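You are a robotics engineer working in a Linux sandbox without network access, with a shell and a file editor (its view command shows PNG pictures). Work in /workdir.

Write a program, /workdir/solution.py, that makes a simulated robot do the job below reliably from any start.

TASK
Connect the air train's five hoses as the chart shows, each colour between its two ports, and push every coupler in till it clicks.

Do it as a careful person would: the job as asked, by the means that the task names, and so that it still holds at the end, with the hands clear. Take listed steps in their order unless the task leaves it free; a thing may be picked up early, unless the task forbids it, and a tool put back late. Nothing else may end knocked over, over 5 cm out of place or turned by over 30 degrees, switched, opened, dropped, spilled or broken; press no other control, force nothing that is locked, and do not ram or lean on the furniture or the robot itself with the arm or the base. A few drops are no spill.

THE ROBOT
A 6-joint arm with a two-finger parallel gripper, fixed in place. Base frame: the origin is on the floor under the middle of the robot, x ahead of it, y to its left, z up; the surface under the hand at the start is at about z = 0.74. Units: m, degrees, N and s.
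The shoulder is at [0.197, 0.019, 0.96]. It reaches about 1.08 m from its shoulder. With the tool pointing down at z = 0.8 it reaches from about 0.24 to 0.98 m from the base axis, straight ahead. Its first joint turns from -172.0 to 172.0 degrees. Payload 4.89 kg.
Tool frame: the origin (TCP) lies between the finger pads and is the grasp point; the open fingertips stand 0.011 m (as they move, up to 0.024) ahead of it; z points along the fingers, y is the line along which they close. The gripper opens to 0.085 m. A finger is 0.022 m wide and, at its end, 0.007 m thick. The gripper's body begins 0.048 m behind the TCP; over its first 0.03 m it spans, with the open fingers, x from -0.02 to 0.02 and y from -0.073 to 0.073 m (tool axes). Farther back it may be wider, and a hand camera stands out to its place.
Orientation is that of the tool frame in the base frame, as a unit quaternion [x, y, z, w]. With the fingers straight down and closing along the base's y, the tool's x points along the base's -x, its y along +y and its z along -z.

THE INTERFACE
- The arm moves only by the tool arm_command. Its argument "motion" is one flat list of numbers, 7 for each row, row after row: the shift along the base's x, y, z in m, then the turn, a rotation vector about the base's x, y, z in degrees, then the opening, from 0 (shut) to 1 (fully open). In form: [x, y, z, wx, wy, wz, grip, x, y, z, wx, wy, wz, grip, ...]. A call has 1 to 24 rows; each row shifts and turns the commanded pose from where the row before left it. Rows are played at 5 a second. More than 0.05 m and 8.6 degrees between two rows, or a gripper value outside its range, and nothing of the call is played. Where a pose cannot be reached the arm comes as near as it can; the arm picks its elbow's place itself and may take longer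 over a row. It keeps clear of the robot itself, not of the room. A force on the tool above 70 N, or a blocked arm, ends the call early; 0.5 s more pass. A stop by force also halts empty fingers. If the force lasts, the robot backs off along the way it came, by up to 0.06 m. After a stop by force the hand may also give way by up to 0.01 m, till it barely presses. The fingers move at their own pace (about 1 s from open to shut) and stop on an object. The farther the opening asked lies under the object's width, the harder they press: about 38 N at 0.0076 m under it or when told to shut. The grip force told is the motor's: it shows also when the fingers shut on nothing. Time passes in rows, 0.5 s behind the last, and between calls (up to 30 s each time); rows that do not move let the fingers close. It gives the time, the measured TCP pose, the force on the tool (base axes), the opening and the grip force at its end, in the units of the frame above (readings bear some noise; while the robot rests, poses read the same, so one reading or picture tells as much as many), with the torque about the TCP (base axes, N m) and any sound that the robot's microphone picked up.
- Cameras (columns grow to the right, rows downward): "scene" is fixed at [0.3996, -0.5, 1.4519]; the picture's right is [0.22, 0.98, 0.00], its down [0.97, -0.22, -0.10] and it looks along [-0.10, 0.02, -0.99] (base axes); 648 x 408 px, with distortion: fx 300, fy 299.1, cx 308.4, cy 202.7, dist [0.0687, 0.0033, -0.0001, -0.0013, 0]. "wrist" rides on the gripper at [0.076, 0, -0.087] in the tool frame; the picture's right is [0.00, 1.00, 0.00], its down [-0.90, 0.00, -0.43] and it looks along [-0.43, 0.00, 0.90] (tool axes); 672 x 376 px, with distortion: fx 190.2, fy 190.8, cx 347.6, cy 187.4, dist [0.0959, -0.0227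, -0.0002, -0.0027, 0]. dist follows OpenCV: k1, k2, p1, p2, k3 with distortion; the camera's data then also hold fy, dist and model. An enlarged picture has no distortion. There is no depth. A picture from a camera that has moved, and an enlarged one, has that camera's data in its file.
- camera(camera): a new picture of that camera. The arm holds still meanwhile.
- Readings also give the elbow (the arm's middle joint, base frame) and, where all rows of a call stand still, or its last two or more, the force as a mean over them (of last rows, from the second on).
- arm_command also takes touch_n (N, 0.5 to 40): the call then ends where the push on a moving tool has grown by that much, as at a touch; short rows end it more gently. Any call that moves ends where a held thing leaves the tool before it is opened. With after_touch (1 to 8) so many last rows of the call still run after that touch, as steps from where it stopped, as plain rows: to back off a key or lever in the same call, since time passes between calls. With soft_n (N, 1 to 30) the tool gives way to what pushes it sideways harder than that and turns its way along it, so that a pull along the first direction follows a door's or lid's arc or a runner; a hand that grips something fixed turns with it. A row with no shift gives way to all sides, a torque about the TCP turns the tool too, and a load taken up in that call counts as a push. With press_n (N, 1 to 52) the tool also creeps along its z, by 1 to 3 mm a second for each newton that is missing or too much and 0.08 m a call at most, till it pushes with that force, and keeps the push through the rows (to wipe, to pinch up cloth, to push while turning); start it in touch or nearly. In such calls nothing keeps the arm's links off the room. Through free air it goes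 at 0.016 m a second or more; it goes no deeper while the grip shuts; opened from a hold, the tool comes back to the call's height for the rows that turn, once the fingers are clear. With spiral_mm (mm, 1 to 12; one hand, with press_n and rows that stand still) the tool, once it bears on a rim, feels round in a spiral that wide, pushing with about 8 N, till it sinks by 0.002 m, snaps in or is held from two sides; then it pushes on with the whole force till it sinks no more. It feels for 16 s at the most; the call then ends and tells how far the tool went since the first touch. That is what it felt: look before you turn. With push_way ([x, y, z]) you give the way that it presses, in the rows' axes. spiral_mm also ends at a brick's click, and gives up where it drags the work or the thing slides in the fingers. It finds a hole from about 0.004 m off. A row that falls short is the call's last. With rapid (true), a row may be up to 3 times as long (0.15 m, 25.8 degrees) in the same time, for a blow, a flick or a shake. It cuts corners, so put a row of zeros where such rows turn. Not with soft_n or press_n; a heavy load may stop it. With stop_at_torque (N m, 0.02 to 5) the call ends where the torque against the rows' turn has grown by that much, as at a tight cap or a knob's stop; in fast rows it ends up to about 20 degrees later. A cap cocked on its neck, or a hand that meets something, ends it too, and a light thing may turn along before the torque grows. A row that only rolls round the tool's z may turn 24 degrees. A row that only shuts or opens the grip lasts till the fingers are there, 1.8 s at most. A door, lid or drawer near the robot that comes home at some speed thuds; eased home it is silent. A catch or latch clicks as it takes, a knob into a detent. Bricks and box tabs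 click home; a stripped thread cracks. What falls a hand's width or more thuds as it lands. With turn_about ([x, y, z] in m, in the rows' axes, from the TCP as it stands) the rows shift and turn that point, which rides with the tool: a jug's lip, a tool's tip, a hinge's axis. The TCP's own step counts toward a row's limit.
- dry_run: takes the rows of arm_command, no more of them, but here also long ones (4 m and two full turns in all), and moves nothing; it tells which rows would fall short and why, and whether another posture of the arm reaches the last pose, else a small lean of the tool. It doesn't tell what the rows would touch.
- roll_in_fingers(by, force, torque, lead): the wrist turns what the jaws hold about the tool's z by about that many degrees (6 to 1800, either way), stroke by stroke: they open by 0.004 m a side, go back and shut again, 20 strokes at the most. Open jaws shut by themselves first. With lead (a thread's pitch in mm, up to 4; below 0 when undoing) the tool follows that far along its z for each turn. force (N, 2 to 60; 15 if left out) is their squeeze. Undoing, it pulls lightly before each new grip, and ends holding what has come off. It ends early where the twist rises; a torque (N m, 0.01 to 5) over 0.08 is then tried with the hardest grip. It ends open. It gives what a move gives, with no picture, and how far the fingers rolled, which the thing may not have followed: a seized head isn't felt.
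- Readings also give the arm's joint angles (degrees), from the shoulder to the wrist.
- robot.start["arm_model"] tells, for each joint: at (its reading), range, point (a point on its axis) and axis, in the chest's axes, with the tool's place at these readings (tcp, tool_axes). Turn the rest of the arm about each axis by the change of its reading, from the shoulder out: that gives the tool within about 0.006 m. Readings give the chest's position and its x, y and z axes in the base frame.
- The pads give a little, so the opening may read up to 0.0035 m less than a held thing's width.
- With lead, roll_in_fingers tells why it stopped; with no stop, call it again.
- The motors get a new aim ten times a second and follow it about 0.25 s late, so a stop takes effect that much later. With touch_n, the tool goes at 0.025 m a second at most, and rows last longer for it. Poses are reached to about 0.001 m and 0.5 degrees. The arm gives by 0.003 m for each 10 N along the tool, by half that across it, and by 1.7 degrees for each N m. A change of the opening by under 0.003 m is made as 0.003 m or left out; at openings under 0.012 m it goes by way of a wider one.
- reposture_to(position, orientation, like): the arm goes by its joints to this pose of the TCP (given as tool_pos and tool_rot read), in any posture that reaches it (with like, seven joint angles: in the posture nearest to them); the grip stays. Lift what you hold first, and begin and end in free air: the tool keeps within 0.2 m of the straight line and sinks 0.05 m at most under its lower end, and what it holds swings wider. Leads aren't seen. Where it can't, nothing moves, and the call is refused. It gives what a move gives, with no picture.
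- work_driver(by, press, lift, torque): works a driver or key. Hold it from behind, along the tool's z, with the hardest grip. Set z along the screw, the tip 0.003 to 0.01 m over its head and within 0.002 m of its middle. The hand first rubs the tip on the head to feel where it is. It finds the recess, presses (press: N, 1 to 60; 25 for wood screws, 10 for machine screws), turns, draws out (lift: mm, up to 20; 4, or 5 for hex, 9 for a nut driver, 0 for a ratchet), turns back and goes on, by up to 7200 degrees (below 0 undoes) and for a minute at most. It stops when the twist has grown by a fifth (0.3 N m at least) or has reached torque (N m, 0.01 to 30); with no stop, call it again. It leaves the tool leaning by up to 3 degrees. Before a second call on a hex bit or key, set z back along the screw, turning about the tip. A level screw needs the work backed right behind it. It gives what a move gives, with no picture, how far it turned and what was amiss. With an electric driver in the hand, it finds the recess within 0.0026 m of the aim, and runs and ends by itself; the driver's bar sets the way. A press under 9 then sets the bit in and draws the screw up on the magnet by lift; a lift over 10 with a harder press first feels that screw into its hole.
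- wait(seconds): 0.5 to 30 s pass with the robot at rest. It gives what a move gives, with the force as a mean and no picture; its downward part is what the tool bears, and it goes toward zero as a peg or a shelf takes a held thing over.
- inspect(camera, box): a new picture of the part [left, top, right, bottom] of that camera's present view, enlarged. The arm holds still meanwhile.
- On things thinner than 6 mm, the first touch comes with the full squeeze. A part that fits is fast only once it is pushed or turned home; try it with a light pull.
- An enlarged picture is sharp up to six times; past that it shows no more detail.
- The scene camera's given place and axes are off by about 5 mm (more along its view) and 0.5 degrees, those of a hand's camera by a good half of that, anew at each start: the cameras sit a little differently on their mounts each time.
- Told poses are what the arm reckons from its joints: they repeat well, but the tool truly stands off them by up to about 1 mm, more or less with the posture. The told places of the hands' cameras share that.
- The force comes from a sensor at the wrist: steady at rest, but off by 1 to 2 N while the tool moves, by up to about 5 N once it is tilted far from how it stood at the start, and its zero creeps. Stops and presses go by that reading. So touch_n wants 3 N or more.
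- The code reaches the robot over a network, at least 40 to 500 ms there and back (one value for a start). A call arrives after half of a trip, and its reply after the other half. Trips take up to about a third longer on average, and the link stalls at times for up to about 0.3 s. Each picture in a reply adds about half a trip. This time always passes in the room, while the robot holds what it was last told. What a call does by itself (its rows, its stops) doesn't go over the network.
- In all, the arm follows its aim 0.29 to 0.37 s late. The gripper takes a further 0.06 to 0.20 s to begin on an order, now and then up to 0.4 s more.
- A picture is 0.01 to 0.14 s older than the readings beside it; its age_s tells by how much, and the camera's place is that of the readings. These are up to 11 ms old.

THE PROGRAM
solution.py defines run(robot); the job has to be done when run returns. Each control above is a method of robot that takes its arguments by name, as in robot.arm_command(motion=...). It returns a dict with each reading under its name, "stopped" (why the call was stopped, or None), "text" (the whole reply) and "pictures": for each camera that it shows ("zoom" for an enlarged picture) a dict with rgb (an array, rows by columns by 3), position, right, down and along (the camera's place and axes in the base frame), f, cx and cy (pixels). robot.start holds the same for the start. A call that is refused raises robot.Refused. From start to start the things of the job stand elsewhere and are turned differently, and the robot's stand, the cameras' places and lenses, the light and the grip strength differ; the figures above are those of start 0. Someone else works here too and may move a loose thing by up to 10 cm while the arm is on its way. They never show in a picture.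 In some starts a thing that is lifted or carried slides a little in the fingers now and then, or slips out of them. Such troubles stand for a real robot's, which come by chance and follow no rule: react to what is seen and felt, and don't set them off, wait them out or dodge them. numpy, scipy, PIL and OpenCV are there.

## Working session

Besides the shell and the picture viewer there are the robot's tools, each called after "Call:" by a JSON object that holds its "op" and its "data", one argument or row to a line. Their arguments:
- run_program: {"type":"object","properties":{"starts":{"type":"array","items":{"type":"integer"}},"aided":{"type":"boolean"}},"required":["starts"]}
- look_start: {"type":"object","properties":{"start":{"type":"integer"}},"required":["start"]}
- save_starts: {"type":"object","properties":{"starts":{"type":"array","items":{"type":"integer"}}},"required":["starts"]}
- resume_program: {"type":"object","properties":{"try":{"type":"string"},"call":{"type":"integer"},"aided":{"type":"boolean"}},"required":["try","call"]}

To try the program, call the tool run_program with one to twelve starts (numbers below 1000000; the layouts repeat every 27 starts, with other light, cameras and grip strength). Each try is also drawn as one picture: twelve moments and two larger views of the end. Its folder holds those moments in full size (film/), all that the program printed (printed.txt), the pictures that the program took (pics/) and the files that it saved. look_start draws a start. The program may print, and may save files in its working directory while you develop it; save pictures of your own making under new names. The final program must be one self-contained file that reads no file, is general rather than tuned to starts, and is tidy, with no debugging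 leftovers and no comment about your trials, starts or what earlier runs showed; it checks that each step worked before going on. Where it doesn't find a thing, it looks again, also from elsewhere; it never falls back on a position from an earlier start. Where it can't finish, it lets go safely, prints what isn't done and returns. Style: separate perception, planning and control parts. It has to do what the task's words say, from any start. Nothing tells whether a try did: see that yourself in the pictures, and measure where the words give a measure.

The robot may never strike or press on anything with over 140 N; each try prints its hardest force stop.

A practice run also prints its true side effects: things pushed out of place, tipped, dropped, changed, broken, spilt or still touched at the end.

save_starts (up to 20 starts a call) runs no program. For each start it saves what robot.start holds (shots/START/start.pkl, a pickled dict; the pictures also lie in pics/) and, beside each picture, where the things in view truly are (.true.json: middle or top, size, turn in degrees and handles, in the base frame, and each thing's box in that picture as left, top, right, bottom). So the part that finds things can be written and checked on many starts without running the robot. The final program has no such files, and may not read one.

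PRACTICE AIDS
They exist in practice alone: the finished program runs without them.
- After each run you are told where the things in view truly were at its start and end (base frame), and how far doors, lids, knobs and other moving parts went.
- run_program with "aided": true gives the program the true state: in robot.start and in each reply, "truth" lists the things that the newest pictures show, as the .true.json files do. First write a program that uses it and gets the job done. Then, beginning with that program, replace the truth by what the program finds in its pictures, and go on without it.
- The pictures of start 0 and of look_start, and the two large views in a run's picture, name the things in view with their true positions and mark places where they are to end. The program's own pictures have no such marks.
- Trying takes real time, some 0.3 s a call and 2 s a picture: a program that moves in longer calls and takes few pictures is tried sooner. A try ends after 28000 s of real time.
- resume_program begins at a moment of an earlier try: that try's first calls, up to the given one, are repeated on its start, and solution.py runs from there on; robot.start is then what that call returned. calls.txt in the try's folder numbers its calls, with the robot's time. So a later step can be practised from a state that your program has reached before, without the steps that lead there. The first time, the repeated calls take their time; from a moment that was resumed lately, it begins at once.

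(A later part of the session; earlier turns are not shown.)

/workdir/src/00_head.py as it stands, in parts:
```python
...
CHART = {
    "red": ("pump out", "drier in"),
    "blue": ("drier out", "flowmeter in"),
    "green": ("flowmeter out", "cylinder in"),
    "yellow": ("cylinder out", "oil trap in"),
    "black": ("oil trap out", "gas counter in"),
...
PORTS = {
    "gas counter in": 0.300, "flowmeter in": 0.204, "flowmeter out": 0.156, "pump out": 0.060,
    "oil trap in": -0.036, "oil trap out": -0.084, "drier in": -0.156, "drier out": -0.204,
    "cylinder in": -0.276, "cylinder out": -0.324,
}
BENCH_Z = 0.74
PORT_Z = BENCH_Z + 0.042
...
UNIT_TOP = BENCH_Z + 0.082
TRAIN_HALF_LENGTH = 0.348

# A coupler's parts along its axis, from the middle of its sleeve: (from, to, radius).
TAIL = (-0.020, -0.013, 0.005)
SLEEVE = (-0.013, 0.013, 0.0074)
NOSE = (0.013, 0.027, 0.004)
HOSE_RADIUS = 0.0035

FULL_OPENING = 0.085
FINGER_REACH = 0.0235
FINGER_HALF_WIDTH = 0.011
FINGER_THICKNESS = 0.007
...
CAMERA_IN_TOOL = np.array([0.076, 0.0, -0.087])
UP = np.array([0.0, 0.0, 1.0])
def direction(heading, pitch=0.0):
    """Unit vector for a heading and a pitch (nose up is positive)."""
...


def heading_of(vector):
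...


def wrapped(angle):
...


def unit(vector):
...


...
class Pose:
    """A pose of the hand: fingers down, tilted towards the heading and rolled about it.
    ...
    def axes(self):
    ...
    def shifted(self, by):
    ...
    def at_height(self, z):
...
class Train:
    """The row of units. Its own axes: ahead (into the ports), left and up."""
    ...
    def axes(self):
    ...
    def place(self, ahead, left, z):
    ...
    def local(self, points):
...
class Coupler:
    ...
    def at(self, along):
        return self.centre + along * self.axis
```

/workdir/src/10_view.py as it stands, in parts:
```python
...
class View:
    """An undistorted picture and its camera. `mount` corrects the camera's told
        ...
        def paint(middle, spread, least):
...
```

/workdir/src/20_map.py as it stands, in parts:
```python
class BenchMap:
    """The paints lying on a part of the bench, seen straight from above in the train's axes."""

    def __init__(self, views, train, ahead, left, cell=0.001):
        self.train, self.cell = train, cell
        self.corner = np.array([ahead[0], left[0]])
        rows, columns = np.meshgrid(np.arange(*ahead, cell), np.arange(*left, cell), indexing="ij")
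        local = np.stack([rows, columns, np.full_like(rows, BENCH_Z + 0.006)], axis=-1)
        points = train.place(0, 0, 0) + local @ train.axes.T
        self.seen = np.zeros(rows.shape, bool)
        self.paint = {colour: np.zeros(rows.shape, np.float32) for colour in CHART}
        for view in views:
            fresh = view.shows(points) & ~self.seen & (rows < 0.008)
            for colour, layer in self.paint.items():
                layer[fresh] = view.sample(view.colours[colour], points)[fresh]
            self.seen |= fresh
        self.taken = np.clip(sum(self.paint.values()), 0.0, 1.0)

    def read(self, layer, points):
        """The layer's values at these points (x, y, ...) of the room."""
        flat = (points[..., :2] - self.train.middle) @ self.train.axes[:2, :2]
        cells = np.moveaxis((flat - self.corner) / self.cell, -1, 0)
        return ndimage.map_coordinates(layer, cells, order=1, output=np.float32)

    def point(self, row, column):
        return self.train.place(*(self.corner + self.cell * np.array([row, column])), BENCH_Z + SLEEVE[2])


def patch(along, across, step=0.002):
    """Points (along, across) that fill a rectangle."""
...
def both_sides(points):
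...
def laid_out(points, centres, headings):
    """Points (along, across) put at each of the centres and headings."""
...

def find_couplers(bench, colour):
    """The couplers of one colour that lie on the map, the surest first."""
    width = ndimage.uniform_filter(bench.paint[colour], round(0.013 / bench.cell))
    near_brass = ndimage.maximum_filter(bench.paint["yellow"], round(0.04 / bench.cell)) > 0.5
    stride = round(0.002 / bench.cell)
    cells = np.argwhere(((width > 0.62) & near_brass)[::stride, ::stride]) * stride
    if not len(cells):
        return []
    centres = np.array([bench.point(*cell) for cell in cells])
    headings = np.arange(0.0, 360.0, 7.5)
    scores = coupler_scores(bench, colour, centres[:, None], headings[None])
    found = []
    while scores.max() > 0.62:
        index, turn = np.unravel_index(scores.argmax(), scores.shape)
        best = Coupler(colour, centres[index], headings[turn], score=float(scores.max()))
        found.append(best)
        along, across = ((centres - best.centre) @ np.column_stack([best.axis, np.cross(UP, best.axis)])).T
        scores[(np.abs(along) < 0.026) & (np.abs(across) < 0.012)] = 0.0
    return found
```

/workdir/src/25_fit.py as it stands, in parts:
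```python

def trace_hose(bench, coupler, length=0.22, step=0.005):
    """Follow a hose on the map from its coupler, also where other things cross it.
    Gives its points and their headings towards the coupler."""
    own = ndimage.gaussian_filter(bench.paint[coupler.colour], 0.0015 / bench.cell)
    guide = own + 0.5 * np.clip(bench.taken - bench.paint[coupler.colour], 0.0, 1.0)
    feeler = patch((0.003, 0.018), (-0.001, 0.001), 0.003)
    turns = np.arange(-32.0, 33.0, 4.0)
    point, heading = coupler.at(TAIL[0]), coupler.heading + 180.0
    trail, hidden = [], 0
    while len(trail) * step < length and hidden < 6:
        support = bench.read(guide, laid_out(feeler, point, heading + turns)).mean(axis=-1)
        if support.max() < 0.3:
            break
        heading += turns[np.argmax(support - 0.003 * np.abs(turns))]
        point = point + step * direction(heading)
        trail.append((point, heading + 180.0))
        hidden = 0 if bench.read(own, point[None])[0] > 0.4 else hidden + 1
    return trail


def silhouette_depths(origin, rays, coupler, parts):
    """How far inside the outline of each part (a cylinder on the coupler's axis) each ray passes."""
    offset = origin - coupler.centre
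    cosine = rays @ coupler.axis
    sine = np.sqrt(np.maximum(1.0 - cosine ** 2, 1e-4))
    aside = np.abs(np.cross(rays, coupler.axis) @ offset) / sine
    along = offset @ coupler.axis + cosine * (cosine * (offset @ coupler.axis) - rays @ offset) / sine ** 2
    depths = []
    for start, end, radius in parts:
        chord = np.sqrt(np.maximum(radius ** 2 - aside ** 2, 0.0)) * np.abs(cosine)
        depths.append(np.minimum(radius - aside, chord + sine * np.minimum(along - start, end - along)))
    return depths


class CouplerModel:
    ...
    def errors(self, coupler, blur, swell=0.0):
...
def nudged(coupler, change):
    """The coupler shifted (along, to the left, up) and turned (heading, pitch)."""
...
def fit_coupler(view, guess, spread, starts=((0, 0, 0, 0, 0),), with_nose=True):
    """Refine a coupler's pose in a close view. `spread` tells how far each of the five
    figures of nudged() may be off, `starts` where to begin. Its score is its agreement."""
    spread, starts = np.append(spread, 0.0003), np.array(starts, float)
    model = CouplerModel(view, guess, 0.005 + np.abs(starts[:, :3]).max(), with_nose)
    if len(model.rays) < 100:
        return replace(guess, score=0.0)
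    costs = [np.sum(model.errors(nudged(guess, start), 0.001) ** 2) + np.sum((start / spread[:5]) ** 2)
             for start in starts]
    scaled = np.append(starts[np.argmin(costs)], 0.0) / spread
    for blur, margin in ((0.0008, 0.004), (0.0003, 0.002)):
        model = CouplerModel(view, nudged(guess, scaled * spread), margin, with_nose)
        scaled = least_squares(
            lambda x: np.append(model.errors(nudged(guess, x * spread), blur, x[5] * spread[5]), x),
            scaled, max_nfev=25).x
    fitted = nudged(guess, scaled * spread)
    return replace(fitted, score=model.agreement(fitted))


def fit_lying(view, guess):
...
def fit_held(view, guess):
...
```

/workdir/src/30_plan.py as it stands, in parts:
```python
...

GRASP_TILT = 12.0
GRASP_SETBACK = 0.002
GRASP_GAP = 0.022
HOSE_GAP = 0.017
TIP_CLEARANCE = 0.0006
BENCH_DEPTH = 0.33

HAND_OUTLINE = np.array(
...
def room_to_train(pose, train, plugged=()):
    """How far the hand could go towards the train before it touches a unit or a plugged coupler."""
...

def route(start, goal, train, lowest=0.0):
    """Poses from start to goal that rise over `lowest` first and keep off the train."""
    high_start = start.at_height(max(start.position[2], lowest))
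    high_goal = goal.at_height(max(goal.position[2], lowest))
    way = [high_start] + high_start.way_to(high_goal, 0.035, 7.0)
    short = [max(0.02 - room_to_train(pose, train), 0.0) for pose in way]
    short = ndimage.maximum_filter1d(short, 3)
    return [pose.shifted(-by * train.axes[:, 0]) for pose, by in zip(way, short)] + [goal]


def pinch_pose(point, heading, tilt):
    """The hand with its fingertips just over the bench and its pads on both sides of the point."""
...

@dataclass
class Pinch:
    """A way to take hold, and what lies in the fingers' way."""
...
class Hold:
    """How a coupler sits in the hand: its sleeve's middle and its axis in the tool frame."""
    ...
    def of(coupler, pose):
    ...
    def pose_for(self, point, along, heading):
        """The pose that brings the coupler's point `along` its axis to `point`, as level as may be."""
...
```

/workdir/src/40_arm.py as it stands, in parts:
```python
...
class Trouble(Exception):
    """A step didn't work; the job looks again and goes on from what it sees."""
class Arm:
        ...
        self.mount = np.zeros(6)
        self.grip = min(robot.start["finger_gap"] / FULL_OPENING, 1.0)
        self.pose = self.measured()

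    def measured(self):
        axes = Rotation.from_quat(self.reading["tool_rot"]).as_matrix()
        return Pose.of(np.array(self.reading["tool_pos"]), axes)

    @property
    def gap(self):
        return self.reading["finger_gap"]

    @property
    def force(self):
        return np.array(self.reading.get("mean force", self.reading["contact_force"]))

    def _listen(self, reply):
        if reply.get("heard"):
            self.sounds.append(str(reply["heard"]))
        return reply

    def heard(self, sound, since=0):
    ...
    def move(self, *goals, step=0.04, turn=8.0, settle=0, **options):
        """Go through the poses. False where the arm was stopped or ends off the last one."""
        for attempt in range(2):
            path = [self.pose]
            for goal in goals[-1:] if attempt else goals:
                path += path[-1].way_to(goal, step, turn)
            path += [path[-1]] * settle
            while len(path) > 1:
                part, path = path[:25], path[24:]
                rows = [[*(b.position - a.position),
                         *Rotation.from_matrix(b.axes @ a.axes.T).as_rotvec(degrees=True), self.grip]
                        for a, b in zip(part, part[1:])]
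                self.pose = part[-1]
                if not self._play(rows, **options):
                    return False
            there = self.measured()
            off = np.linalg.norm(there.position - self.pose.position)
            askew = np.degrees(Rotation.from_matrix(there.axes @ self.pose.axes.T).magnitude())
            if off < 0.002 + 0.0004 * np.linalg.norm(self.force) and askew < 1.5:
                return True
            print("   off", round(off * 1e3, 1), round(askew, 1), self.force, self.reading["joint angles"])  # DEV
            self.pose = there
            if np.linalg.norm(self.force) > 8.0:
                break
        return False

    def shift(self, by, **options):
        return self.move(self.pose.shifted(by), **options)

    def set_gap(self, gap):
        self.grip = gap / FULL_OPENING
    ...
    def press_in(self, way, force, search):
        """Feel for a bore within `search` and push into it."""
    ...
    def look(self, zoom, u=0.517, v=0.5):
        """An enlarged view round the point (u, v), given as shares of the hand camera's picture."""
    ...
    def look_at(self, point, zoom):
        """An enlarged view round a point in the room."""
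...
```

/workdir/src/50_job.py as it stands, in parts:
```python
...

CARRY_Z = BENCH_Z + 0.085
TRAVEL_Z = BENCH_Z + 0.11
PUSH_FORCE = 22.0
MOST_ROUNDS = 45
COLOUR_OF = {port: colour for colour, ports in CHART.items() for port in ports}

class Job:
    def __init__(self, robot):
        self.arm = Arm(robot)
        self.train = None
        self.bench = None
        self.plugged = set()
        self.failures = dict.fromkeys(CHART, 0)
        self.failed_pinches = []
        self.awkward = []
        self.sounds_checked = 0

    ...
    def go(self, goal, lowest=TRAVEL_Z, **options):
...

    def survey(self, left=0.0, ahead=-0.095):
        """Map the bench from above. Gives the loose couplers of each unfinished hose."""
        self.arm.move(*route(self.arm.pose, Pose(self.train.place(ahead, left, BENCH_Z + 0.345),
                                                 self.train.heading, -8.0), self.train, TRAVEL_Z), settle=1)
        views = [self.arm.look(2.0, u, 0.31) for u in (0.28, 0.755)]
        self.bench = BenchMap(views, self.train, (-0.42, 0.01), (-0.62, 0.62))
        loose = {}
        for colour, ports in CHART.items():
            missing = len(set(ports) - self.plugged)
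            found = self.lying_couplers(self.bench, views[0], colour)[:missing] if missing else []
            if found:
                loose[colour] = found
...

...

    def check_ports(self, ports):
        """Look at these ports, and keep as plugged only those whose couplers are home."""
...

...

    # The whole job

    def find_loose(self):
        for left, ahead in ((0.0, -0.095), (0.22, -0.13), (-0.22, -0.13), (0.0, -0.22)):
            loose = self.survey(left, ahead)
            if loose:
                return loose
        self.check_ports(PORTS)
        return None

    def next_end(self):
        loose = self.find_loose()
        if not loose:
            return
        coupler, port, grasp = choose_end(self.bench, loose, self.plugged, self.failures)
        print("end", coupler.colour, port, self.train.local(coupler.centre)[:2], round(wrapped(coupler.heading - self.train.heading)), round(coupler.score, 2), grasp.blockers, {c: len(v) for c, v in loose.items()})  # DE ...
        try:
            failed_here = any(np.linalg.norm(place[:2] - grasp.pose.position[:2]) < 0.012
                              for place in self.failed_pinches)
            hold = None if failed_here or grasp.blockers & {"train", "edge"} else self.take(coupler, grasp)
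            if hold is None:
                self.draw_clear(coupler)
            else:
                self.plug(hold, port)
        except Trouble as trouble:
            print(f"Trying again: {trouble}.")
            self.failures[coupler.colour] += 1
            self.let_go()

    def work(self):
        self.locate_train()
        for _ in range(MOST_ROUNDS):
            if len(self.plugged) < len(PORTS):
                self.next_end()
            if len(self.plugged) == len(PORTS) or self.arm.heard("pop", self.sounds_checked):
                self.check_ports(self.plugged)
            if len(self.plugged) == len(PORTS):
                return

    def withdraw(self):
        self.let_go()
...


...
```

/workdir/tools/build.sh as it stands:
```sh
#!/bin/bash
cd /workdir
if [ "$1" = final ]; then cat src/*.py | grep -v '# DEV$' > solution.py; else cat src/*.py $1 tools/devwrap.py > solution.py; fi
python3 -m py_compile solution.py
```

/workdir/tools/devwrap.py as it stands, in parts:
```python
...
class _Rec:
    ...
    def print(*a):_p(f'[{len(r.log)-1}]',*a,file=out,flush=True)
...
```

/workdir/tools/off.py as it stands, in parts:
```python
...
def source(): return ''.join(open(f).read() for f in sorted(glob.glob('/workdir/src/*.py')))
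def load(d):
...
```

View /tmp/m.png

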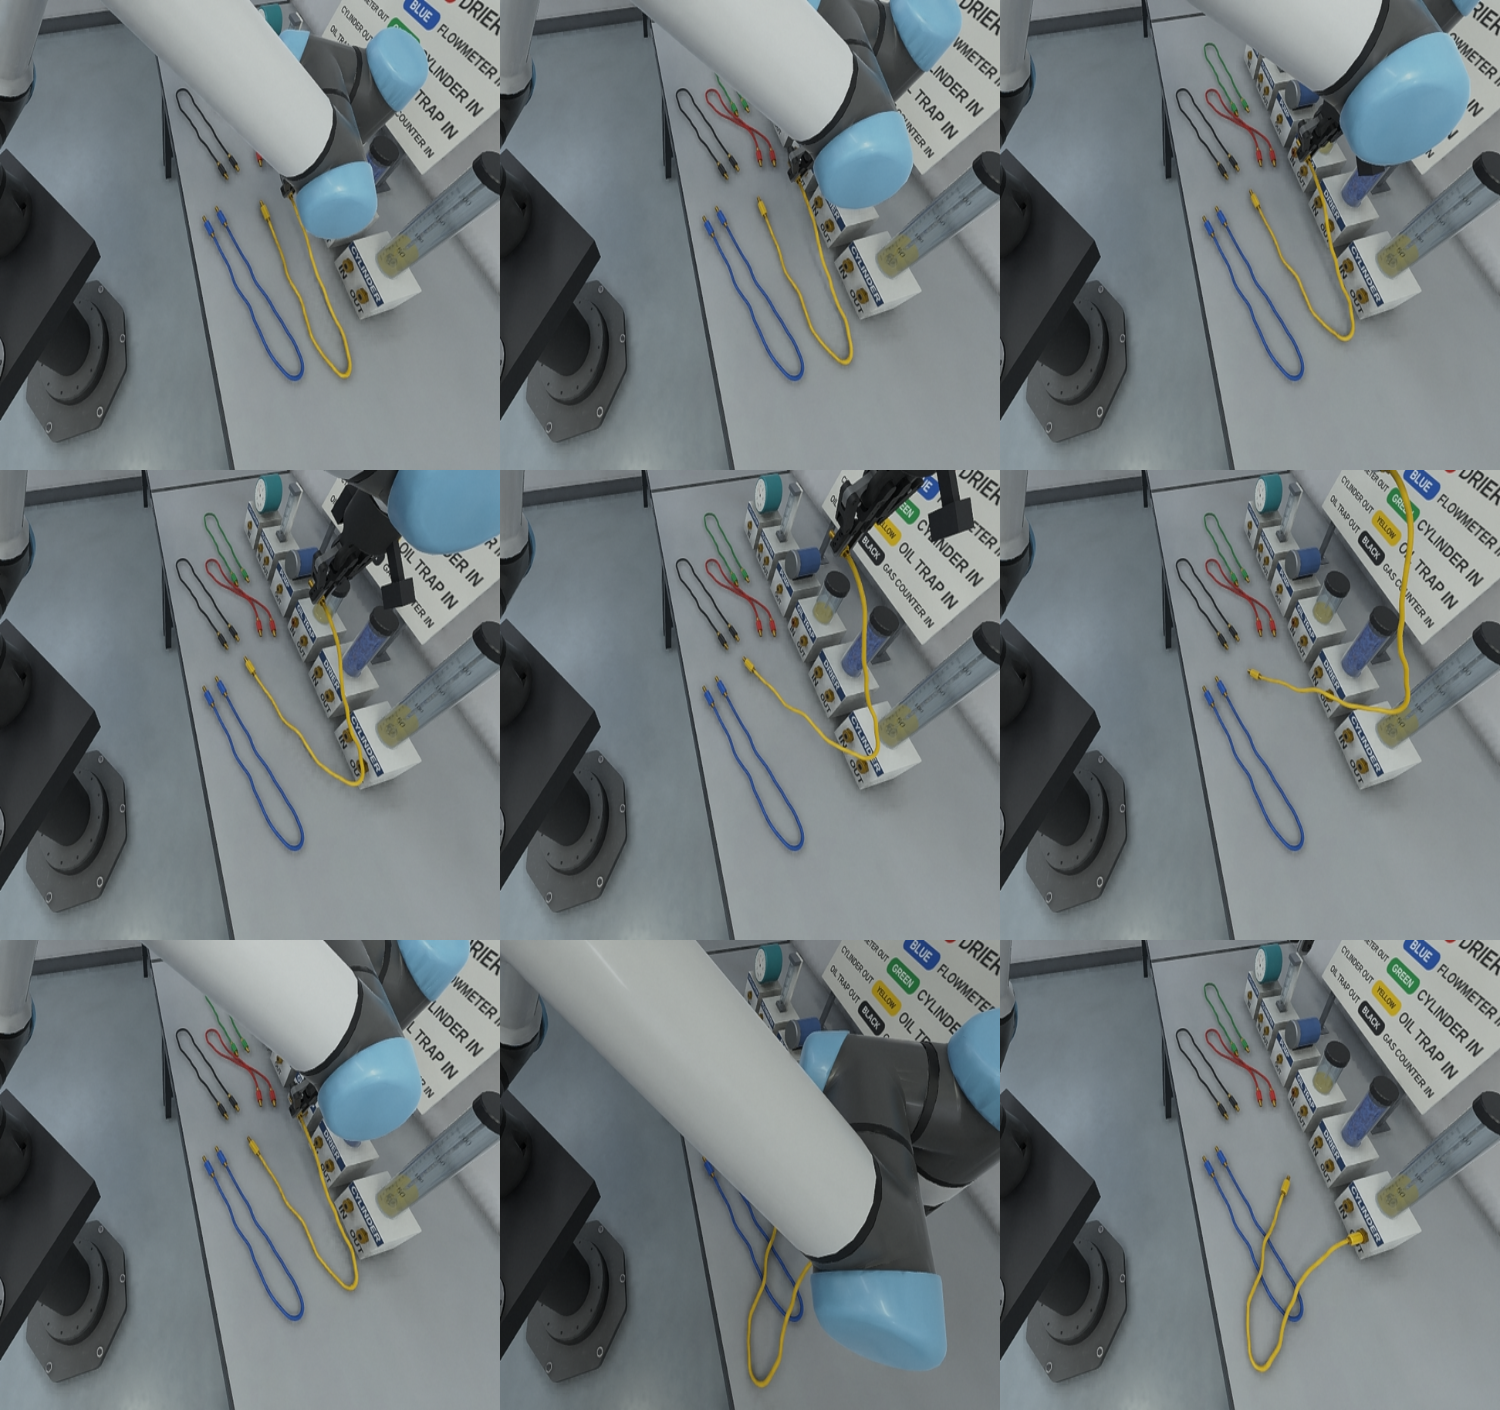

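```bash
cd /workdir && cp -r src /tmp/src_v1 && python3 - <<'E'
import re
def sub(f,a,b,n=1):
    s=open(f).read();assert a in s,(f,a);open(f,'w').write(s.replace(a,b,n))
sub('src/00_head.py','TRAIN_HALF_LENGTH = 0.348\n','TRAIN_HALF_LENGTH = 0.348\nBENCH_DEPTH = 0.33\n')
sub('src/00_head.py','HOSE_RADIUS = 0.0035\n','HOSE_RADIUS = 0.0035\n# A hose is a springy U: two stiff legs of this length, which hinge at its bend.\nLEG = 0.27\n')
# the fit starts from an exact zero
sub('src/25_fit.py','''        scaled = least_squares(
            lambda x: np.append(model.errors(nudged(guess, x * spread), blur, x[5] * spread[5]), x),
            scaled, max_nfev=25).x
''','''
        def misfit(step):
            change = (scaled + step) * spread
            return np.append(model.errors(nudged(guess, change), blur, change[5]), scaled + step)

        scaled = scaled + least_squares(misfit, np.zeros(6), max_nfev=25).x
''')
sub('src/20_map.py','''        self.train, self.cell = train, cell
''','''        self.train, self.cell, self.eye = train, cell, views[0].origin
''')
sub('src/20_map.py','np.full_like(rows, BENCH_Z + 0.006)','np.full_like(rows, self.LEVEL)')
sub('src/20_map.py','''in the train's axes."""
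''','''in the train's axes."""
    LEVEL = BENCH_Z + 0.006
''')
sub('src/20_map.py','''    def read(self, layer, points):
        """The layer's values at these points (x, y, ...) of the room."""
        flat = (points[..., :2] - self.train.middle) @ self.train.axes[:2, :2]
        cells = np.moveaxis((flat - self.corner) / self.cell, -1, 0)
        return ndimage.map_coordinates(layer, cells, order=1, output=np.float32)
''','''    def cells(self, points):
        return ((points[..., :2] - self.train.middle) @ self.train.axes[:2, :2] - self.corner) / self.cell

    def read(self, layer, points):
        """The layer's values at these points (x, y, ...) of the room."""
        return ndimage.map_coordinates(layer, np.moveaxis(self.cells(points), -1, 0), order=1, output=np.float32)

    def cast(self, points, z):
        """Where things at these points (x, y, ...) and this height show on the map."""
        return self.eye[:2] + (points[..., :2] - self.eye[:2]) * (self.eye[2] - self.LEVEL) / (self.eye[2] - z)
''')
sub('src/20_map.py','def find_couplers(bench, colour):','def find_couplers(bench, colour, least):')
sub('src/20_map.py','while scores.max() > 0.62:','while scores.max() > least:')
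sub('src/20_map.py','(width > 0.62)','(width > 0.5)')
E
python3 - <<'E'
s=open('/workdir/src/25_fit.py').read()
a=s.index('def trace_hose');b=s.index('def silhouette_depths')
new='''def trace_hose(bench, coupler, length, step=0.005):
    """Follow a hose on the map from its coupler's tail, also where other things cross it."""
    own = ndimage.gaussian_filter(bench.paint[coupler.colour], 0.0015 / bench.cell)
    guide = own + 0.5 * np.clip(bench.taken - bench.paint[coupler.colour], 0.0, 1.0)
    feeler = patch((0.003, 0.018), (-0.001, 0.001), 0.003)
    turns = np.arange(-32.0, 33.0, 4.0)
    trail, heading, hidden = [coupler.at(TAIL[0])], coupler.heading + 180.0, 0
    while len(trail) * step < length and hidden < 8:
        support = bench.read(guide, laid_out(feeler, trail[-1], heading + turns)).mean(axis=-1)
        if support.max() < 0.3:
            break
        heading += turns[np.argmax(support - 0.003 * np.abs(turns))]
        trail.append(trail[-1] + step * direction(heading))
        hidden = 0 if bench.read(own, trail[-1][None])[0] > 0.4 else hidden + 1
    return np.array(trail[:len(trail) - hidden])


def find_obstacles(bench, coupler, trail):
    """Where the map shows something other than this coupler and this stretch of its hose.
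    The shadows that line things don't count."""
    coloured = bench.taken - bench.paint["black"] > 0.5
    lining = ndimage.distance_transform_edt(~coloured) * bench.cell < 0.003
    things = (coloured | (bench.paint["black"] > 0.6) & ~lining | ~bench.seen).astype(np.uint8)
    body = [(np.array([coupler.at(start + 0.002), coupler.at(end - 0.002)]), radius)
            for start, end, radius in (TAIL, SLEEVE, NOSE)]
    for line, radius in body + [(trail, HOSE_RADIUS)]:
        cells = np.round(bench.cells(line)[:, ::-1]).astype(np.int32)
        cv2.polylines(things, [cells], False, 0, round(2 * (radius + 0.002) / bench.cell))
    return cv2.morphologyEx(things, cv2.MORPH_OPEN, cv2.getStructuringElement(cv2.MORPH_ELLIPSE, (5, 5)))


'''
open('/workdir/src/25_fit.py','w').write(s[:a]+new+s[b:])

s=open('/workdir/src/30_plan.py').read()
s=s.replace('''GRASP_TILT = 12.0
GRASP_SETBACK = 0.002
GRASP_GAP = 0.022
HOSE_GAP = 0.017
TIP_CLEARANCE = 0.0006
BENCH_DEPTH = 0.33
''','''GRASP_TILT = 13.0
GRASP_SETBACK = 0.002
GRASP_GAP = 0.022
HOSE_GAP = 0.015
TIP_CLEARANCE = 0.0006
''')
a=s.index('@dataclass\nclass Pinch');b=s.index('@dataclass\nclass Hold')
new='''def finger_lanes(gap):
    return both_sides(patch((-0.013, 0.013), (gap / 2 - 0.001, gap / 2 + FINGER_THICKNESS + 0.001), 0.001))


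class Surroundings:
    """A loose end on a map, with its hose's trail and what else is there."""

    def __init__(self, bench, coupler, plugged, trail=None):
        self.bench, self.coupler, self.plugged = bench, coupler, plugged
        self.trail = trace_hose(bench, coupler, LEG - 0.03) if trail is None else trail
        self.obstacles = find_obstacles(bench, coupler, self.trail)

    def covered(self, points):
        """Which of these places have something on them, or may have a hose arching over them."""
        return np.max([self.bench.read(self.obstacles, self.bench.cast(points, BENCH_Z + height))
                       for height in (0.004, 0.016, 0.028, 0.04)], axis=0) > 0.5

    def reachable(self, pose):
        train = self.bench.train
        return room_to_train(pose, train, self.plugged) > 0.004 and train.local(pose.position)[0] > -BENCH_DEPTH - 0.005

    def landing(self, point, heading, radius, gap, tilt):
        """The hand's pose astride a round thing, set off to the side where that keeps the fingers clear, or None."""
        play = gap / 2 - radius - 0.0015
        asides = np.array([0.0, -0.5, 0.5, -1.0, 1.0]) * play
        middles = point + asides[:, None] * direction(heading + 90.0)
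        areas = self.covered(laid_out(finger_lanes(gap), middles, np.array(heading))).sum(axis=-1)
        best = np.argmin(areas + 2000 * np.abs(asides))
        pose = pinch_pose(middles[best], heading, tilt)
        return pose if areas[best] < 14 and self.reachable(pose) else None

    def hose_point(self, index):
        """A point of the trail and its heading towards the coupler."""
        around = self.trail[max(index - 2, 0):index + 3]
        return np.append(self.trail[index][:2], BENCH_Z + HOSE_RADIUS), heading_of(around[0] - around[-1])

    def hose_landings(self, tilt, turns=(0.0,)):
        """(index on the trail, pose) for each clear place astride the hose, from the coupler on."""
        for index in range(3, len(self.trail) - 2):
            point, heading = self.hose_point(index)
            own = self.bench.read(self.bench.paint[self.coupler.colour], self.trail[index - 2:index + 3])
            for turn in turns if own.min() > 0.5 else ():
                pose = self.landing(point, heading + turn, HOSE_RADIUS, HOSE_GAP, tilt)
                if pose is not None:
                    yield index, pose
                    break

    def direct_grasp(self):
        return self.landing(self.coupler.at(-GRASP_SETBACK), self.coupler.heading, SLEEVE[2], GRASP_GAP, GRASP_TILT)

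    def sliding_grasps(self):
        """Ways that come down astride the hose and run along it to the sleeve."""
        grasp = pinch_pose(self.coupler.at(-GRASP_SETBACK), self.coupler.heading, GRASP_TILT)
        behind = grasp.shifted(-0.032 * self.coupler.axis)
        for index, pose in self.hose_landings(GRASP_TILT):
            way = [pose] + [pinch_pose(*self.hose_point(i), GRASP_TILT) for i in range(index - 4, 5, -4)] + [behind, grasp]
            if index > 18:
                return
            if all(self.reachable(step) and abs(step.wrist_turn - grasp.wrist_turn) < 50.0 for step in way):
                yield way

    def clear_spot(self, anchored):
        """Where the coupler would lie clear and stay: its leg swung about the hose's bend."""
        train, coupler = self.bench.train, self.coupler
        free = ndimage.distance_transform_edt(1 - self.obstacles) * self.bench.cell
        outline = patch((-0.02, 0.02), (0.0, 0.0), 0.01)[::1]
        options = []
        for swing in np.arange(-72.0, 73.0, 3.0):
            for stretch in np.arange(-0.03, 0.031, 0.015) * (1 if anchored else 2):
                heading = coupler.heading + swing
                spot = replace(coupler, heading=heading, centre=coupler.at(-LEG) + (LEG + stretch) * direction(heading))
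                points = laid_out(outline, spot.centre, np.array(heading))
                clearance = min(self.bench.read(free, self.bench.cast(points, BENCH_Z + height)).min()
                                for height in (0.004, 0.03))
                room = room_to_train(pinch_pose(spot.centre, heading, GRASP_TILT), train, PORTS)
                inside = train.local(spot.centre)[0] + BENCH_DEPTH
                worth = (min(clearance, 0.038) + min(room, 0.04) + 2 * min(inside, 0.05)
                         - 0.00018 * abs(swing) - (0.3 if anchored else 0.1) * abs(stretch))
                options.append((worth, spot))
        return max(options, key=lambda option: option[0])[1]


def first_end(train, couplers, ports):
    """The (coupler, port) to begin a hose with. Its bend should move little and its U should open,
    so that the other end stays where it lies."""
    def effort(pair):
        (coupler, other), port, side = pair
        bend = train.port(port) - (LEG + SLEEVE[1]) * train.axes[:, 0]
        opening = side * wrapped(heading_of(other.centre - bend) - train.heading)
        return np.linalg.norm(bend - coupler.at(-LEG)) + 0.01 * max(15.0 - opening, 0.0)

    left = np.cross(UP, couplers[0].axis + couplers[-1].axis)
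    couplers = sorted(couplers, key=lambda coupler: coupler.centre @ left)
    right_port, left_port = sorted(ports, key=PORTS.get)
    ends, port, _ = min([((couplers[0], couplers[-1]), right_port, 1), ((couplers[-1], couplers[0]), left_port, -1)],
                        key=effort)
    return ends[0], port


def choose_end(train, loose, plugged, failures):
    """The next (coupler, port). A begun hose comes first, then those near the train,
    over which the others would come to lie."""
    options = []
    for colour, couplers in loose.items():
        ports = [port for port in CHART[colour] if port not in plugged]
        depth = -np.mean([train.local(coupler.at(-0.05))[0] for coupler in couplers])
        cost = depth - 1.0 * (len(ports) == 1) + 0.3 * (len(couplers) < len(ports)) + 0.3 * (failures[colour] // 3)
        options.append((cost, first_end(train, couplers, ports) if len(ports) == 2 else (couplers[0], ports[0])))
    return min(options, key=lambda option: option[0])[1]


'''
open('/workdir/src/30_plan.py','w').write(s[:a]+new+s[b:])
E
```

```text
(no output)
```

```bash
cd /workdir && python3 - <<'E'
s=open('src/25_fit.py').read()
a=s.index('def find_obstacles')
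new='''def follow_from_port(bench, colour, port):
    """The loose end of a hose that sits in this port, from where its trail on the map ends:
    the coupler as it would lie there, and the trail back from it."""
    sleeve = bench.train.port(port) - SLEEVE[1] * bench.train.axes[:, 0]
    plugged = Coupler(colour, np.append(bench.cast(sleeve, PORT_Z), BENCH_Z + SLEEVE[2]), bench.train.heading)
    trail = trace_hose(bench, plugged, HOSE_LENGTH)[::-1]
    if len(trail) < 10:
        return None, trail
    heading = heading_of(trail[0] - trail[5])
    rest = HOSE_LENGTH - TRAIL_STEP * len(trail) - TAIL[0]
    return Coupler(colour, trail[0] + rest * direction(heading), heading), trail


def snapped(bench, colour, trail):
    """A trail from another map, set on the hose as this map shows it."""
    own = ndimage.gaussian_filter(bench.paint[colour], 0.002 / bench.cell)
    across = unit(np.cross(UP, np.gradient(trail, axis=0)))
    asides = np.arange(-0.016, 0.0161, 0.0005)
    support = bench.read(own, trail[:, None] + asides[:, None] * across[:, None])
    best = np.argmax(ndimage.gaussian_filter1d(support, 1.0, axis=0) - 8.0 * np.abs(asides), axis=1)
    return trail + asides[best, None] * across


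'''
s=s[:a]+new+s[a:]
s=s.replace('def trace_hose(bench, coupler, length, step=0.005):','def trace_hose(bench, coupler, length):').replace('len(trail) * step < length','len(trail) * TRAIL_STEP < length').replace('trail[-1] + step * direction','trail[-1] + TRAIL_STEP * direction')
s=s.replace('\ndef trace_hose','\nTRAIL_STEP = 0.005\n\n\ndef trace_hose',1)
open('src/25_fit.py','w').write(s)
s=open('src/00_head.py').read()
s=s.replace('HOSE_RADIUS = 0.0035\n','HOSE_RADIUS = 0.0035\nHOSE_LENGTH = 0.54\n')
open('src/00_head.py','w').write(s)
s=open('src/30_plan.py').read()
s=s.replace('''    def clear_spot(self, anchored):
        """Where the coupler would lie clear and stay: its leg swung about the hose's bend."""''','''    def clear_spot(self, anchored, away=0.0):
        """Where the coupler would lie clear and stay: its leg swung about the hose's bend, by `away` or more."""''')
s=s.replace("patch((-0.02, 0.02), (0.0, 0.0), 0.01)[::1]","patch((-0.02, 0.02), (0.0, 0.0), 0.01)")
s=s.replace("                options.append((worth, spot))\n","                if np.linalg.norm(spot.centre - coupler.centre) >= away:\n                    options.append((worth, spot))\n")
open('src/30_plan.py','w').write(s)
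s=open('src/40_arm.py').read()
s=s.replace('''    def shift(self, by, **options):
        return self.move(self.pose.shifted(by), **options)

''','').replace("off < 0.002 + 0.0004","off < 0.0028 + 0.0004")
s=s.replace('''    @property
    def force(self):''','''    @property
    def holding(self):
        return self.grip == 0.0 and self.gap > 0.003

    @property
    def force(self):''')
open('src/40_arm.py','w').write(s)

s=open('src/50_job.py').read()
a=s.index('    def survey(')
head=s[:a].replace('''CARRY_Z = BENCH_Z + 0.085
TRAVEL_Z = BENCH_Z + 0.11
PUSH_FORCE = 22.0
MOST_ROUNDS = 45
''','''CARRY_Z = BENCH_Z + 0.14
TRAVEL_Z = BENCH_Z + 0.11
PUSH_FORCES = (26.0, 28.0, 30.0)
MOST_ROUNDS = 26
''').replace('''        self.failed_pinches = []
        self.awkward = []
''','''        self.failed_pinches = []
        self.false_sightings = []
''')
body='''    def survey(self, left=0.0, ahead=-0.09):
        """Map the bench from above. Gives the loose couplers of each unfinished hose."""
        self.arm.move(*route(self.arm.pose, Pose(self.train.place(ahead, left, BENCH_Z + 0.36),
                                                 self.train.heading, -13.0), self.train, TRAVEL_Z), settle=1)
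        views = [self.arm.look(1.8, u, 0.285) for u in (0.317, 0.717)]
        self.bench = BenchMap(views, self.train, (-0.38, 0.01), (-0.58, 0.58))
        loose = {}
        for colour, ports in CHART.items():
            missing = len(set(ports) - self.plugged)
            found = [coupler for coupler in (self.lying_couplers(self.bench, colour) if missing else ())
                     if len(trace_hose(self.bench, coupler, 0.08)) > 10
                     and not any(coupler.is_near(other, 0.015) for other in self.false_sightings)]
            if found:
                loose[colour] = found[:missing]
        return loose

    def lying_couplers(self, bench, colour):
        """The couplers on the map, without the plugged ones that are cast on it."""
        sleeves = [self.train.port(name) - SLEEVE[1] * self.train.axes[:, 0]
                   for name in CHART[colour] if name in self.plugged]
        casts = [Coupler(colour, bench.cast(sleeve, PORT_Z), self.train.heading) for sleeve in sleeves]
        return [coupler for coupler in find_couplers(bench, colour, 0.55)
                if not any(coupler.is_near(cast, 0.015) for cast in casts)]

    def look_down(self, point, heading):
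        """A close view and map of a point's surroundings, from as straight above it as the train allows."""
        self.arm.grip = GRASP_GAP / FULL_OPENING
        over = pinch_pose(point, heading, 0.0).at_height(BENCH_Z + 0.165)
        over = over.shifted(CAMERA_IN_TOOL[0] * direction(over.heading))
        self.go(kept_off(over, self.train, 0.015), settle=2)
        view = self.arm.look_at(point - 0.012 * direction(over.heading), 2.4)
        ahead, left, _ = self.train.local(point)
        return view, BenchMap([view], self.train, (ahead - 0.12, ahead + 0.12), (left - 0.12, left + 0.12))

    def examine(self, coupler):
        """The surroundings of a coupler as a close view shows them."""
        view, bench = self.look_down(coupler.at(-0.03), coupler.heading)
        near = [other for other in self.lying_couplers(bench, coupler.colour) if other.is_near(coupler, 0.025)]
        if not near:
            self.false_sightings.append(coupler)
            raise Trouble(f"no {coupler.colour} coupler lies where one seemed to")
        nearest = min(near, key=lambda other: np.linalg.norm(other.centre - coupler.centre))
        return Surroundings(bench, fit_lying(view, nearest), self.plugged)

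    # Taking hold and letting go

    def untried(self, pose):
        return all(np.linalg.norm(place[:2] - pose.position[:2]) > 0.012 for place in self.failed_pinches)

    def come_down(self, pose, gap):
        """Set the fingers, just open enough, down on the bench."""
        arm = self.arm
        self.failed_pinches.append(pose.position)
        arm.grip = gap / FULL_OPENING
        if not arm.move(*route(arm.pose, pose.shifted(0.05 * UP), self.train, TRAVEL_Z),
                        pose.shifted(0.016 * UP), settle=1):
            raise Trouble("the hand didn't get over its place")
        arm.move(pose, step=0.003, touch_n=5.0)
        if arm.measured().position[2] - pose.position[2] > 0.003:
            print("   short", arm.measured().position[2] - pose.position[2])  # DEV
            raise Trouble("the fingers came down on something")

    def close_on(self, width):
        self.arm.set_gap(0.0)
        if not -0.003 < self.arm.gap - width < 0.0015:
            print("   gap", self.arm.gap)  # DEV
            self.arm.set_gap(GRASP_GAP + 0.004)
            raise Trouble("the fingers closed on the wrong thing")
        self.failed_pinches.pop()

    def back_out(self, coupler, distance=0.0):
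        """Draw the held end back along the bench by `distance`, and on till it is out from under the ports."""
        shift = -distance * coupler.axis
        foremost = max(self.train.local(coupler.at(along) + shift)[0] for along in (TAIL[0], NOSE[1]))
        shift = shift - max(foremost + 0.045, 0.0) * self.train.axes[:, 0]
        if shift.any():
            goal = kept_off(self.arm.pose.shifted(shift + 0.003 * UP), self.train, 0.005)
            if not self.arm.move(goal, step=0.005, touch_n=8.0):
                raise Trouble(f"the {coupler.colour} hose is caught")

    def take(self, near):
        """Grip a coupler's sleeve, from above or by running along its hose. None where there is no room."""
        arm, coupler = self.arm, near.coupler
        grasp = near.direct_grasp() if coupler.score > 0.5 else None
        if grasp is not None and self.untried(grasp):
            print("   direct", round(coupler.score, 2))  # DEV
            self.come_down(grasp, GRASP_GAP)
            run_up = 0.0
        else:
            way = next((way for way in near.sliding_grasps() if self.untried(way[0])), None)
            if way is None or coupler.score < 0.3:
                return None
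            print("   sliding", round(coupler.score, 2), round(np.linalg.norm(way[0].position - way[-1].position), 3))  # DEV
            self.come_down(way[0], HOSE_GAP)
            for gap in (0.036, 0.025):
                arm.set_gap(gap)
            if not arm.move(*[pose.shifted(0.001 * UP) for pose in way[1:]], way[-1], step=0.005, touch_n=8.0):
                raise Trouble("the fingers met something on their way to the sleeve")
            run_up = 0.04
        self.close_on(2 * SLEEVE[2])
        pose = arm.measured()
        hold = Hold.of(replace(coupler, heading=pose.heading), pose)
        hold.centre[1] = 0.0
        self.back_out(coupler, run_up)
        return hold

    def take_hose(self, far, near=None):
        """Pinch a hose at the clear place nearest to its loose end. Gives that place's index on the trail."""
        def first_landing(surroundings):
            return next((landing for landing in surroundings.hose_landings(0.0, (0.0, 180.0))
                         if self.untried(landing[1])), None)

        landing = near and first_landing(near)
        if not landing:
            index, pose = first_landing(far) or (len(far.trail) // 2, None)
            _, bench = self.look_down(*far.hose_point(index))
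            trail = snapped(bench, far.coupler.colour, far.trail)
            landing = first_landing(Surroundings(bench, far.coupler, self.plugged, trail))
            if not landing:
                self.failed_pinches.append(far.trail[index])
                raise Trouble(f"there is no room to take the {far.coupler.colour} hose")
        print("   hose", landing[0], self.train.local(landing[1].position))  # DEV
        self.come_down(landing[1], HOSE_GAP)
        self.close_on(2 * HOSE_RADIUS)
        return landing[0]

    def anchor(self, colour):
        """The port in which one end of this hose sits, if there is one."""
        return next((name for name in CHART[colour] if name in self.plugged), None)

    def draw_clear(self, far, near=None):
        """Swing a hemmed-in coupler by its hose to a free place."""
        coupler = (near or far).coupler
        spot = far.clear_spot(self.anchor(coupler.colour) is not None, away=0.03)
        print("   draw to", self.train.local(spot.centre)[:2], round(wrapped(spot.heading - self.train.heading)))  # DEV
        self.take_hose(far, near)
        down = kept_off(carried_along(self.arm.pose, coupler, spot), self.train, 0.015)
        self.back_out(coupler)
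        overhang = max(-self.train.local(coupler.at(NOSE[1]))[0] - BENCH_DEPTH, 0.0)
        self.go(down.shifted(0.02 * UP), lowest=down.position[2] + 0.055 + overhang, step=0.02)
        self.let_go()

    def fetch_up(self, far, port):
        """Raise a hose whose loose leg hangs over the bench's edge, so that it springs back over the bench."""
        index = self.take_hose(far)
        start, tail = self.arm.pose, self.train.port(port) + (TAIL[0] - SLEEVE[1]) * self.train.axes[:, 0]
        reach = TRAIL_STEP * (len(far.trail) - index) - 0.03
        outward = unit((start.position - tail) * [1, 1, 0])
        rise = min(0.22, 0.85 * reach)
        top = replace(start, position=tail + np.sqrt(reach ** 2 - rise ** 2) * outward + (rise + 0.02) * UP)
        between = replace(start, position=tail + reach * unit(start.position + top.position - 2 * tail))
        self.arm.move(kept_off(between, self.train, 0.02), kept_off(top, self.train, 0.02), step=0.01, touch_n=6.0)
        self.go(kept_off(start.shifted(0.02 * UP - 0.06 * outward), self.train, 0.02), lowest=0.0, step=0.015)
        self.let_go()

    def let_go(self):
        """Open the fingers and rise. What they still hold in the air is set down first."""
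        arm = self.arm
        if arm.holding:
            over = kept_off(arm.pose.at_height(BENCH_Z + 0.05), self.train, 0.02, self.plugged)
            arm.move(over.at_height(arm.pose.position[2]),
                     over.at_height(min(BENCH_Z + 0.045, arm.pose.position[2])), step=0.02)
            arm.move(over.at_height(BENCH_Z + 0.028), step=0.004, touch_n=5.0)
        self.open_and_rise()

    def open_and_rise(self):
        self.arm.set_gap(0.026)
        self.arm.move(self.arm.pose.at_height(max(TRAVEL_Z, self.arm.pose.position[2])))

    # Plugging in

    def check_hold(self, hold):
        """Measure how the coupler sits in the hand now."""
        if self.arm.gap < 2 * SLEEVE[2] - 0.003:
            raise Trouble(f"the {hold.colour} coupler slipped out")
        view = self.arm.look(3.6, v=0.63)
        pose = self.arm.measured()
        fitted = fit_held(view, hold.coupler(pose))
        seen = Hold.of(fitted, pose)
        print("   held", (seen.centre * 1e3).round(1), round(seen.level_tilt, 1), "was", (hold.centre * 1e3).round(1), round(hold.level_tilt, 1), round(fitted.score, 2))  # DEV
        return seen if fitted.score > 0.45 else hold

    def push_home(self, force):
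        """Push the held coupler into the port before it. True where it snapped in."""
        mark = len(self.arm.sounds)
        self.arm.press_in(self.train.axes[:, 0], force, 0.005)
        print("   push", self.arm.sounds[mark:], (self.arm.reading.get("the tool went since the first touch", np.zeros(3)) @ self.train.axes * 1e3).round(1), self.arm.reading["stopped"][18:30] if self.arm.reading["stopped"] else None)  # DEV
        return self.arm.heard("snap", mark) and not self.arm.heard("pop", mark)

    def plug(self, hold, port):
        """Carry the held coupler to its port and push it in. True where it snapped in."""
        arm, ahead = self.arm, self.train.axes[:, 0]

        def before(distance):
            return hold.pose_for(self.train.port(port) - distance * ahead, NOSE[1], self.train.heading)

        self.go(before(0.028), lowest=CARRY_Z, step=0.025, settle=1)
        for force in PUSH_FORCES:
            hold = self.check_hold(hold)
            if not hold.fit_to_push or not arm.move(before(0.012), before(0.003), step=0.008):
                break
            if self.push_home(force):
                self.plugged.add(port)
                self.open_and_rise()
                return True
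            arm.move(arm.pose.shifted(-0.02 * ahead), step=0.005)
            arm.move(before(0.028), settle=1)
        return False

    def lay_down(self, hold, spot):
        down = hold.pose_for(spot.centre, 0.0, spot.heading)
        self.go(kept_off(down.shifted(0.02 * UP), self.train, 0.02), lowest=CARRY_Z, step=0.025)
        self.let_go()

    def reseat(self, port):
        """Grip a coupler that sits loosely in its port and push it home."""
        arm, ahead = self.arm, self.train.axes[:, 0]
        level = Coupler(COLOUR_OF[port], np.append(self.train.middle, BENCH_Z + SLEEVE[2]), self.train.heading)
        hold = Hold.of(level, pinch_pose(level.at(-0.006), self.train.heading, GRASP_TILT))
        pose = hold.pose_for(self.train.port(port), SLEEVE[1], self.train.heading)
        arm.grip = 0.028 / FULL_OPENING
        self.go(pose.shifted(0.03 * UP - 0.008 * ahead))
        if arm.move(pose, step=0.004, touch_n=5.0):
            arm.set_gap(0.0)
            self.push_home(PUSH_FORCES[0])
        self.open_and_rise()

'''
b=s.index('    def check_ports(');c=s.index('    # The whole job');d=s.index('    def work(')
whole='''    # The whole job

    def connect(self, coupler, port):
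        """Bring one end into its port, or else to a place where it can be taken."""
        near = self.examine(coupler)
        far = Surroundings(self.bench, coupler, self.plugged)
        hold = self.take(near)
        if hold is None:
            self.draw_clear(far, near)
        elif not self.plug(hold, port):
            self.lay_down(hold, far.clear_spot(self.anchor(coupler.colour) is not None))
            raise Trouble(f"the {coupler.colour} coupler didn't go into {port} and was laid down")

    def retrieve(self, port):
        """Follow the hose in this port to its end, which no view shows, and move that end into the open."""
        coupler, trail = follow_from_port(self.bench, COLOUR_OF[port], port)
        if coupler is None:
            self.check_ports([port])
            raise Trouble(f"the hose in {port} can't be followed")
        far = Surroundings(self.bench, coupler, self.plugged, trail)
        print("lost", port, len(trail), self.train.local(trail[0])[:2])  # DEV
        if TRAIL_STEP * len(trail) < LEG + 0.1:
            self.fetch_up(far, port)
        else:
            self.draw_clear(far)
        self.false_sightings.clear()

    def next_step(self):
        begun = [port for port in self.plugged if not set(CHART[COLOUR_OF[port]]) <= self.plugged]
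        wanted = {COLOUR_OF[port] for port in begun if self.failures[COLOUR_OF[port]] < 6}
        for left, ahead in ((0.0, -0.09), (0.16, -0.12), (-0.16, -0.12)):
            loose = self.survey(left, ahead)
            if loose and wanted <= set(loose):
                break
        hidden = [port for port in begun if COLOUR_OF[port] not in loose and (COLOUR_OF[port] in wanted or not loose)]
        if not loose and not hidden:
            self.false_sightings.clear()
            self.check_ports(PORTS)
            return
        coupler, port = (None, hidden[0]) if hidden else choose_end(self.train, loose, self.plugged, self.failures)
        try:
            if hidden:
                self.retrieve(port)
            else:
                print("end", coupler.colour, port, self.train.local(coupler.centre)[:2].round(3), round(wrapped(coupler.heading - self.train.heading)), round(coupler.score, 2), "".join(c[0] * len(v) if c != "black" else "k" * len(v) for c, v in loose.items()))  # DEV
                self.connect(coupler, port)
        except Trouble as trouble:
            print(f"Trying again: {trouble}.")
            self.failures[COLOUR_OF[port]] += 1
            self.let_go()

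'''
tail=s[d:].replace('self.next_end()','self.next_step()')
open('src/50_job.py','w').write(head+body+s[b:c]+whole+tail)

s=open('src/30_plan.py').read()
s=s.replace('''def route(''','''def kept_off(pose, train, room, plugged=()):
    """The pose, drawn back as far as needed to leave this much room to the train."""
    return pose.shifted(-max(room - room_to_train(pose, train, plugged), 0.0) * train.axes[:, 0])


def route(''',1)
s=s.replace('''def finger_lanes(''','''def carried_along(pose, coupler, spot):
    """Where a hand on the coupler's hose has to go to bring the coupler to the spot."""
    swing = spot.heading - coupler.heading
    offset = Rotation.from_euler("z", swing, degrees=True).apply(pose.position - coupler.centre)
    return pinch_pose(np.append((spot.centre + offset)[:2], BENCH_Z + HOSE_RADIUS), pose.heading + swing, 0.0)


def finger_lanes(''',1)
open('src/30_plan.py','w').write(s)
s=open('src/00_head.py').read()
s=s.replace('''        return self.centre + along * self.axis
''','''        return self.centre + along * self.axis

    def is_near(self, other, reach):
        """Of the same colour, within reach and pointing much the same way."""
        return (self.colour == other.colour and np.linalg.norm(self.centre[:2] - other.centre[:2]) < reach
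                and abs(wrapped(self.heading - other.heading)) < 40.0)
''')
open('src/00_head.py','w').write(s)
E
tools/build.sh && cat > /tmp/a.py <<'E'
import sys,re,time;sys.path.insert(0,'/workdir/tools')
from off import *
exec(source())
d='runs/011_start0';log=load(d)
t=open(f'{d}/log.txt').read()
m=re.search(r'middle=array\(\[(.*?)\]\), heading=np.float64\((.*?)\)\) \[(.*?)\]',t)
train=Train(np.array(eval(m[1])),float(m[2]));mount=np.array(m[3].split(),float)
ims=[]
for i,col,pl in ((31,'yellow',{'oil trap in'}),(105,'red',{'oil trap in','cylinder out','cylinder in','flowmeter out'}),(141,'red',{'drier in'}),(193,'red',{'drier in'}),(257,'black',set()),(15,'red',set())):
    t0=time.time()
    b=BenchMap([View(log[k][2]['pictures']['zoom'],mount) for k in (i-1,i)],train,(-0.38,0.01),(-0.45,0.45))
    cs=find_couplers(b,col,0.55);print(i,[(train.local(c.centre)[:2].round(3),round(c.score,2)) for c in cs])
    cs=[c for c in cs if train.local(c.centre)[0]<-0.012]
    S=Surroundings(b,cs[0],pl);g=S.direct_grasp();w=next(S.sliding_grasps(),None);sp=S.clear_spot(bool(pl),0.03)
    print(g is not None,w and len(w),[k for k,_ in S.hose_landings(0.)][:10],train.local(sp.centre),sp.heading-train.heading,time.time()-t0)
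    im=paint(b.paint);im[S.obstacles>0]=(im[S.obstacles>0]*0.5+(128,0,128)).clip(0,255)
    im=np.ascontiguousarray(im)
    P=lambda p:tuple(int(v) for v in b.cells(p)[::-1])
    for p in S.trail: cv2.circle(im,P(p),1,(0,255,255),-1)
    cv2.arrowedLine(im,P(sp.at(-.02)),P(sp.at(.027)),(255,0,255),2)
    if w: cv2.circle(im,P(w[0].position),8,(0,128,0),2)
    port=[p for p in CHART[col] if p in pl]
    if port:
        c,tr=follow_from_port(b,col,port[0]);print(len(tr),train.local(c.centre))
        for p in tr: cv2.circle(im,P(p),1,(0,0,0),-1)
    ims.append(im[::-1,::-1,::-1])
cv2.imwrite('/tmp/m.png',np.vstack([np.hstack(ims[k:k+2]) for k in (0,2,4)]))
E
python3 /tmp/a.py
```

```text
31 [(array([-0.018, -0.13 ]), 0.87), (array([-0.018, -0.04 ]), 0.8), (array([-0.224, -0.154]), 0.79), (array([-0.244, -0.094]), 0.78), (array([-0.282, -0.128]), 0.77), (array([-0.266, -0.108]), 0.72), (array([-0.156, -0.068]), 0.67), (array([-0.198, -0.15 ]), 0.67), (array([-0.134, -0.144]), 0.65), (array([-0.262, -0.148]), 0.65), (array([-0.07 , -0.142]), 0.62), (array([-0.098, -0.144]), 0.6), (array([-0.13 , -0.056]), 0.58)]
True 3 [3, 4, 5, 6, 7, 8, 9, 10, 11, 12] [-0.0878 -0.3908  0.7474] 315.02344740162243 1.3490381240844727
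108 [-0.0298 -0.1341  0.7474]
105 [(array([-0.142, -0.158]), 0.68), (array([-0.178, -0.156]), 0.68), (array([-0.192, -0.124]), 0.6), (array([-0.172, -0.056]), 0.57)]
False 3 [7, 8, 9, 10, 11, 12, 13, 19, 29, 30] [-0.0924 -0.131   0.7474] 304.52344740162243 0.5303587913513184
141 [(array([-0.156, -0.16 ]), 0.89), (array([-0.154, -0.118]), 0.78), (array([ 0.  , -0.17]), 0.62)]
False None [27, 28, 29, 30, 31, 32, 33, 34, 35, 36] [-0.1521 -0.1897  0.7474] 277.52344740162243 0.7416965961456299
108 [-0.1584 -0.1332  0.7474]
193 [(array([-0.182, -0.128]), 0.89), (array([-0.208, -0.152]), 0.68), (array([-0.   , -0.168]), 0.63), (array([-0.268, -0.166]), 0.58)]
False 3 [3, 4, 5, 6, 7, 8, 9, 10, 11, 12] [-0.0919 -0.0039  0.7474] 340.52344740162243 0.5905163288116455
82 [-0.3459  0.1056  0.7474]
257 [(array([-0.308,  0.112]), 0.88), (array([-0.322,  0.116]), 0.83), (array([-0.162, -0.094]), 0.68), (array([-0.324,  0.156]), 0.68), (array([-0.308,  0.15 ]), 0.55)]
False 5 [17, 18, 19, 20, 21, 22, 23, 24, 25, 26] [-0.2658  0.1153  0.7474] 279.02344740162243 0.9192376136779785
15 [(array([-0.176,  0.022]), 0.94), (array([-0.19 ,  0.018]), 0.92)]
False 3 [4, 5, 6, 7, 8, 9, 10, 11, 12, 13] [-0.2459  0.0312  0.7474] 255.02344740162243 0.7272138595581055
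```

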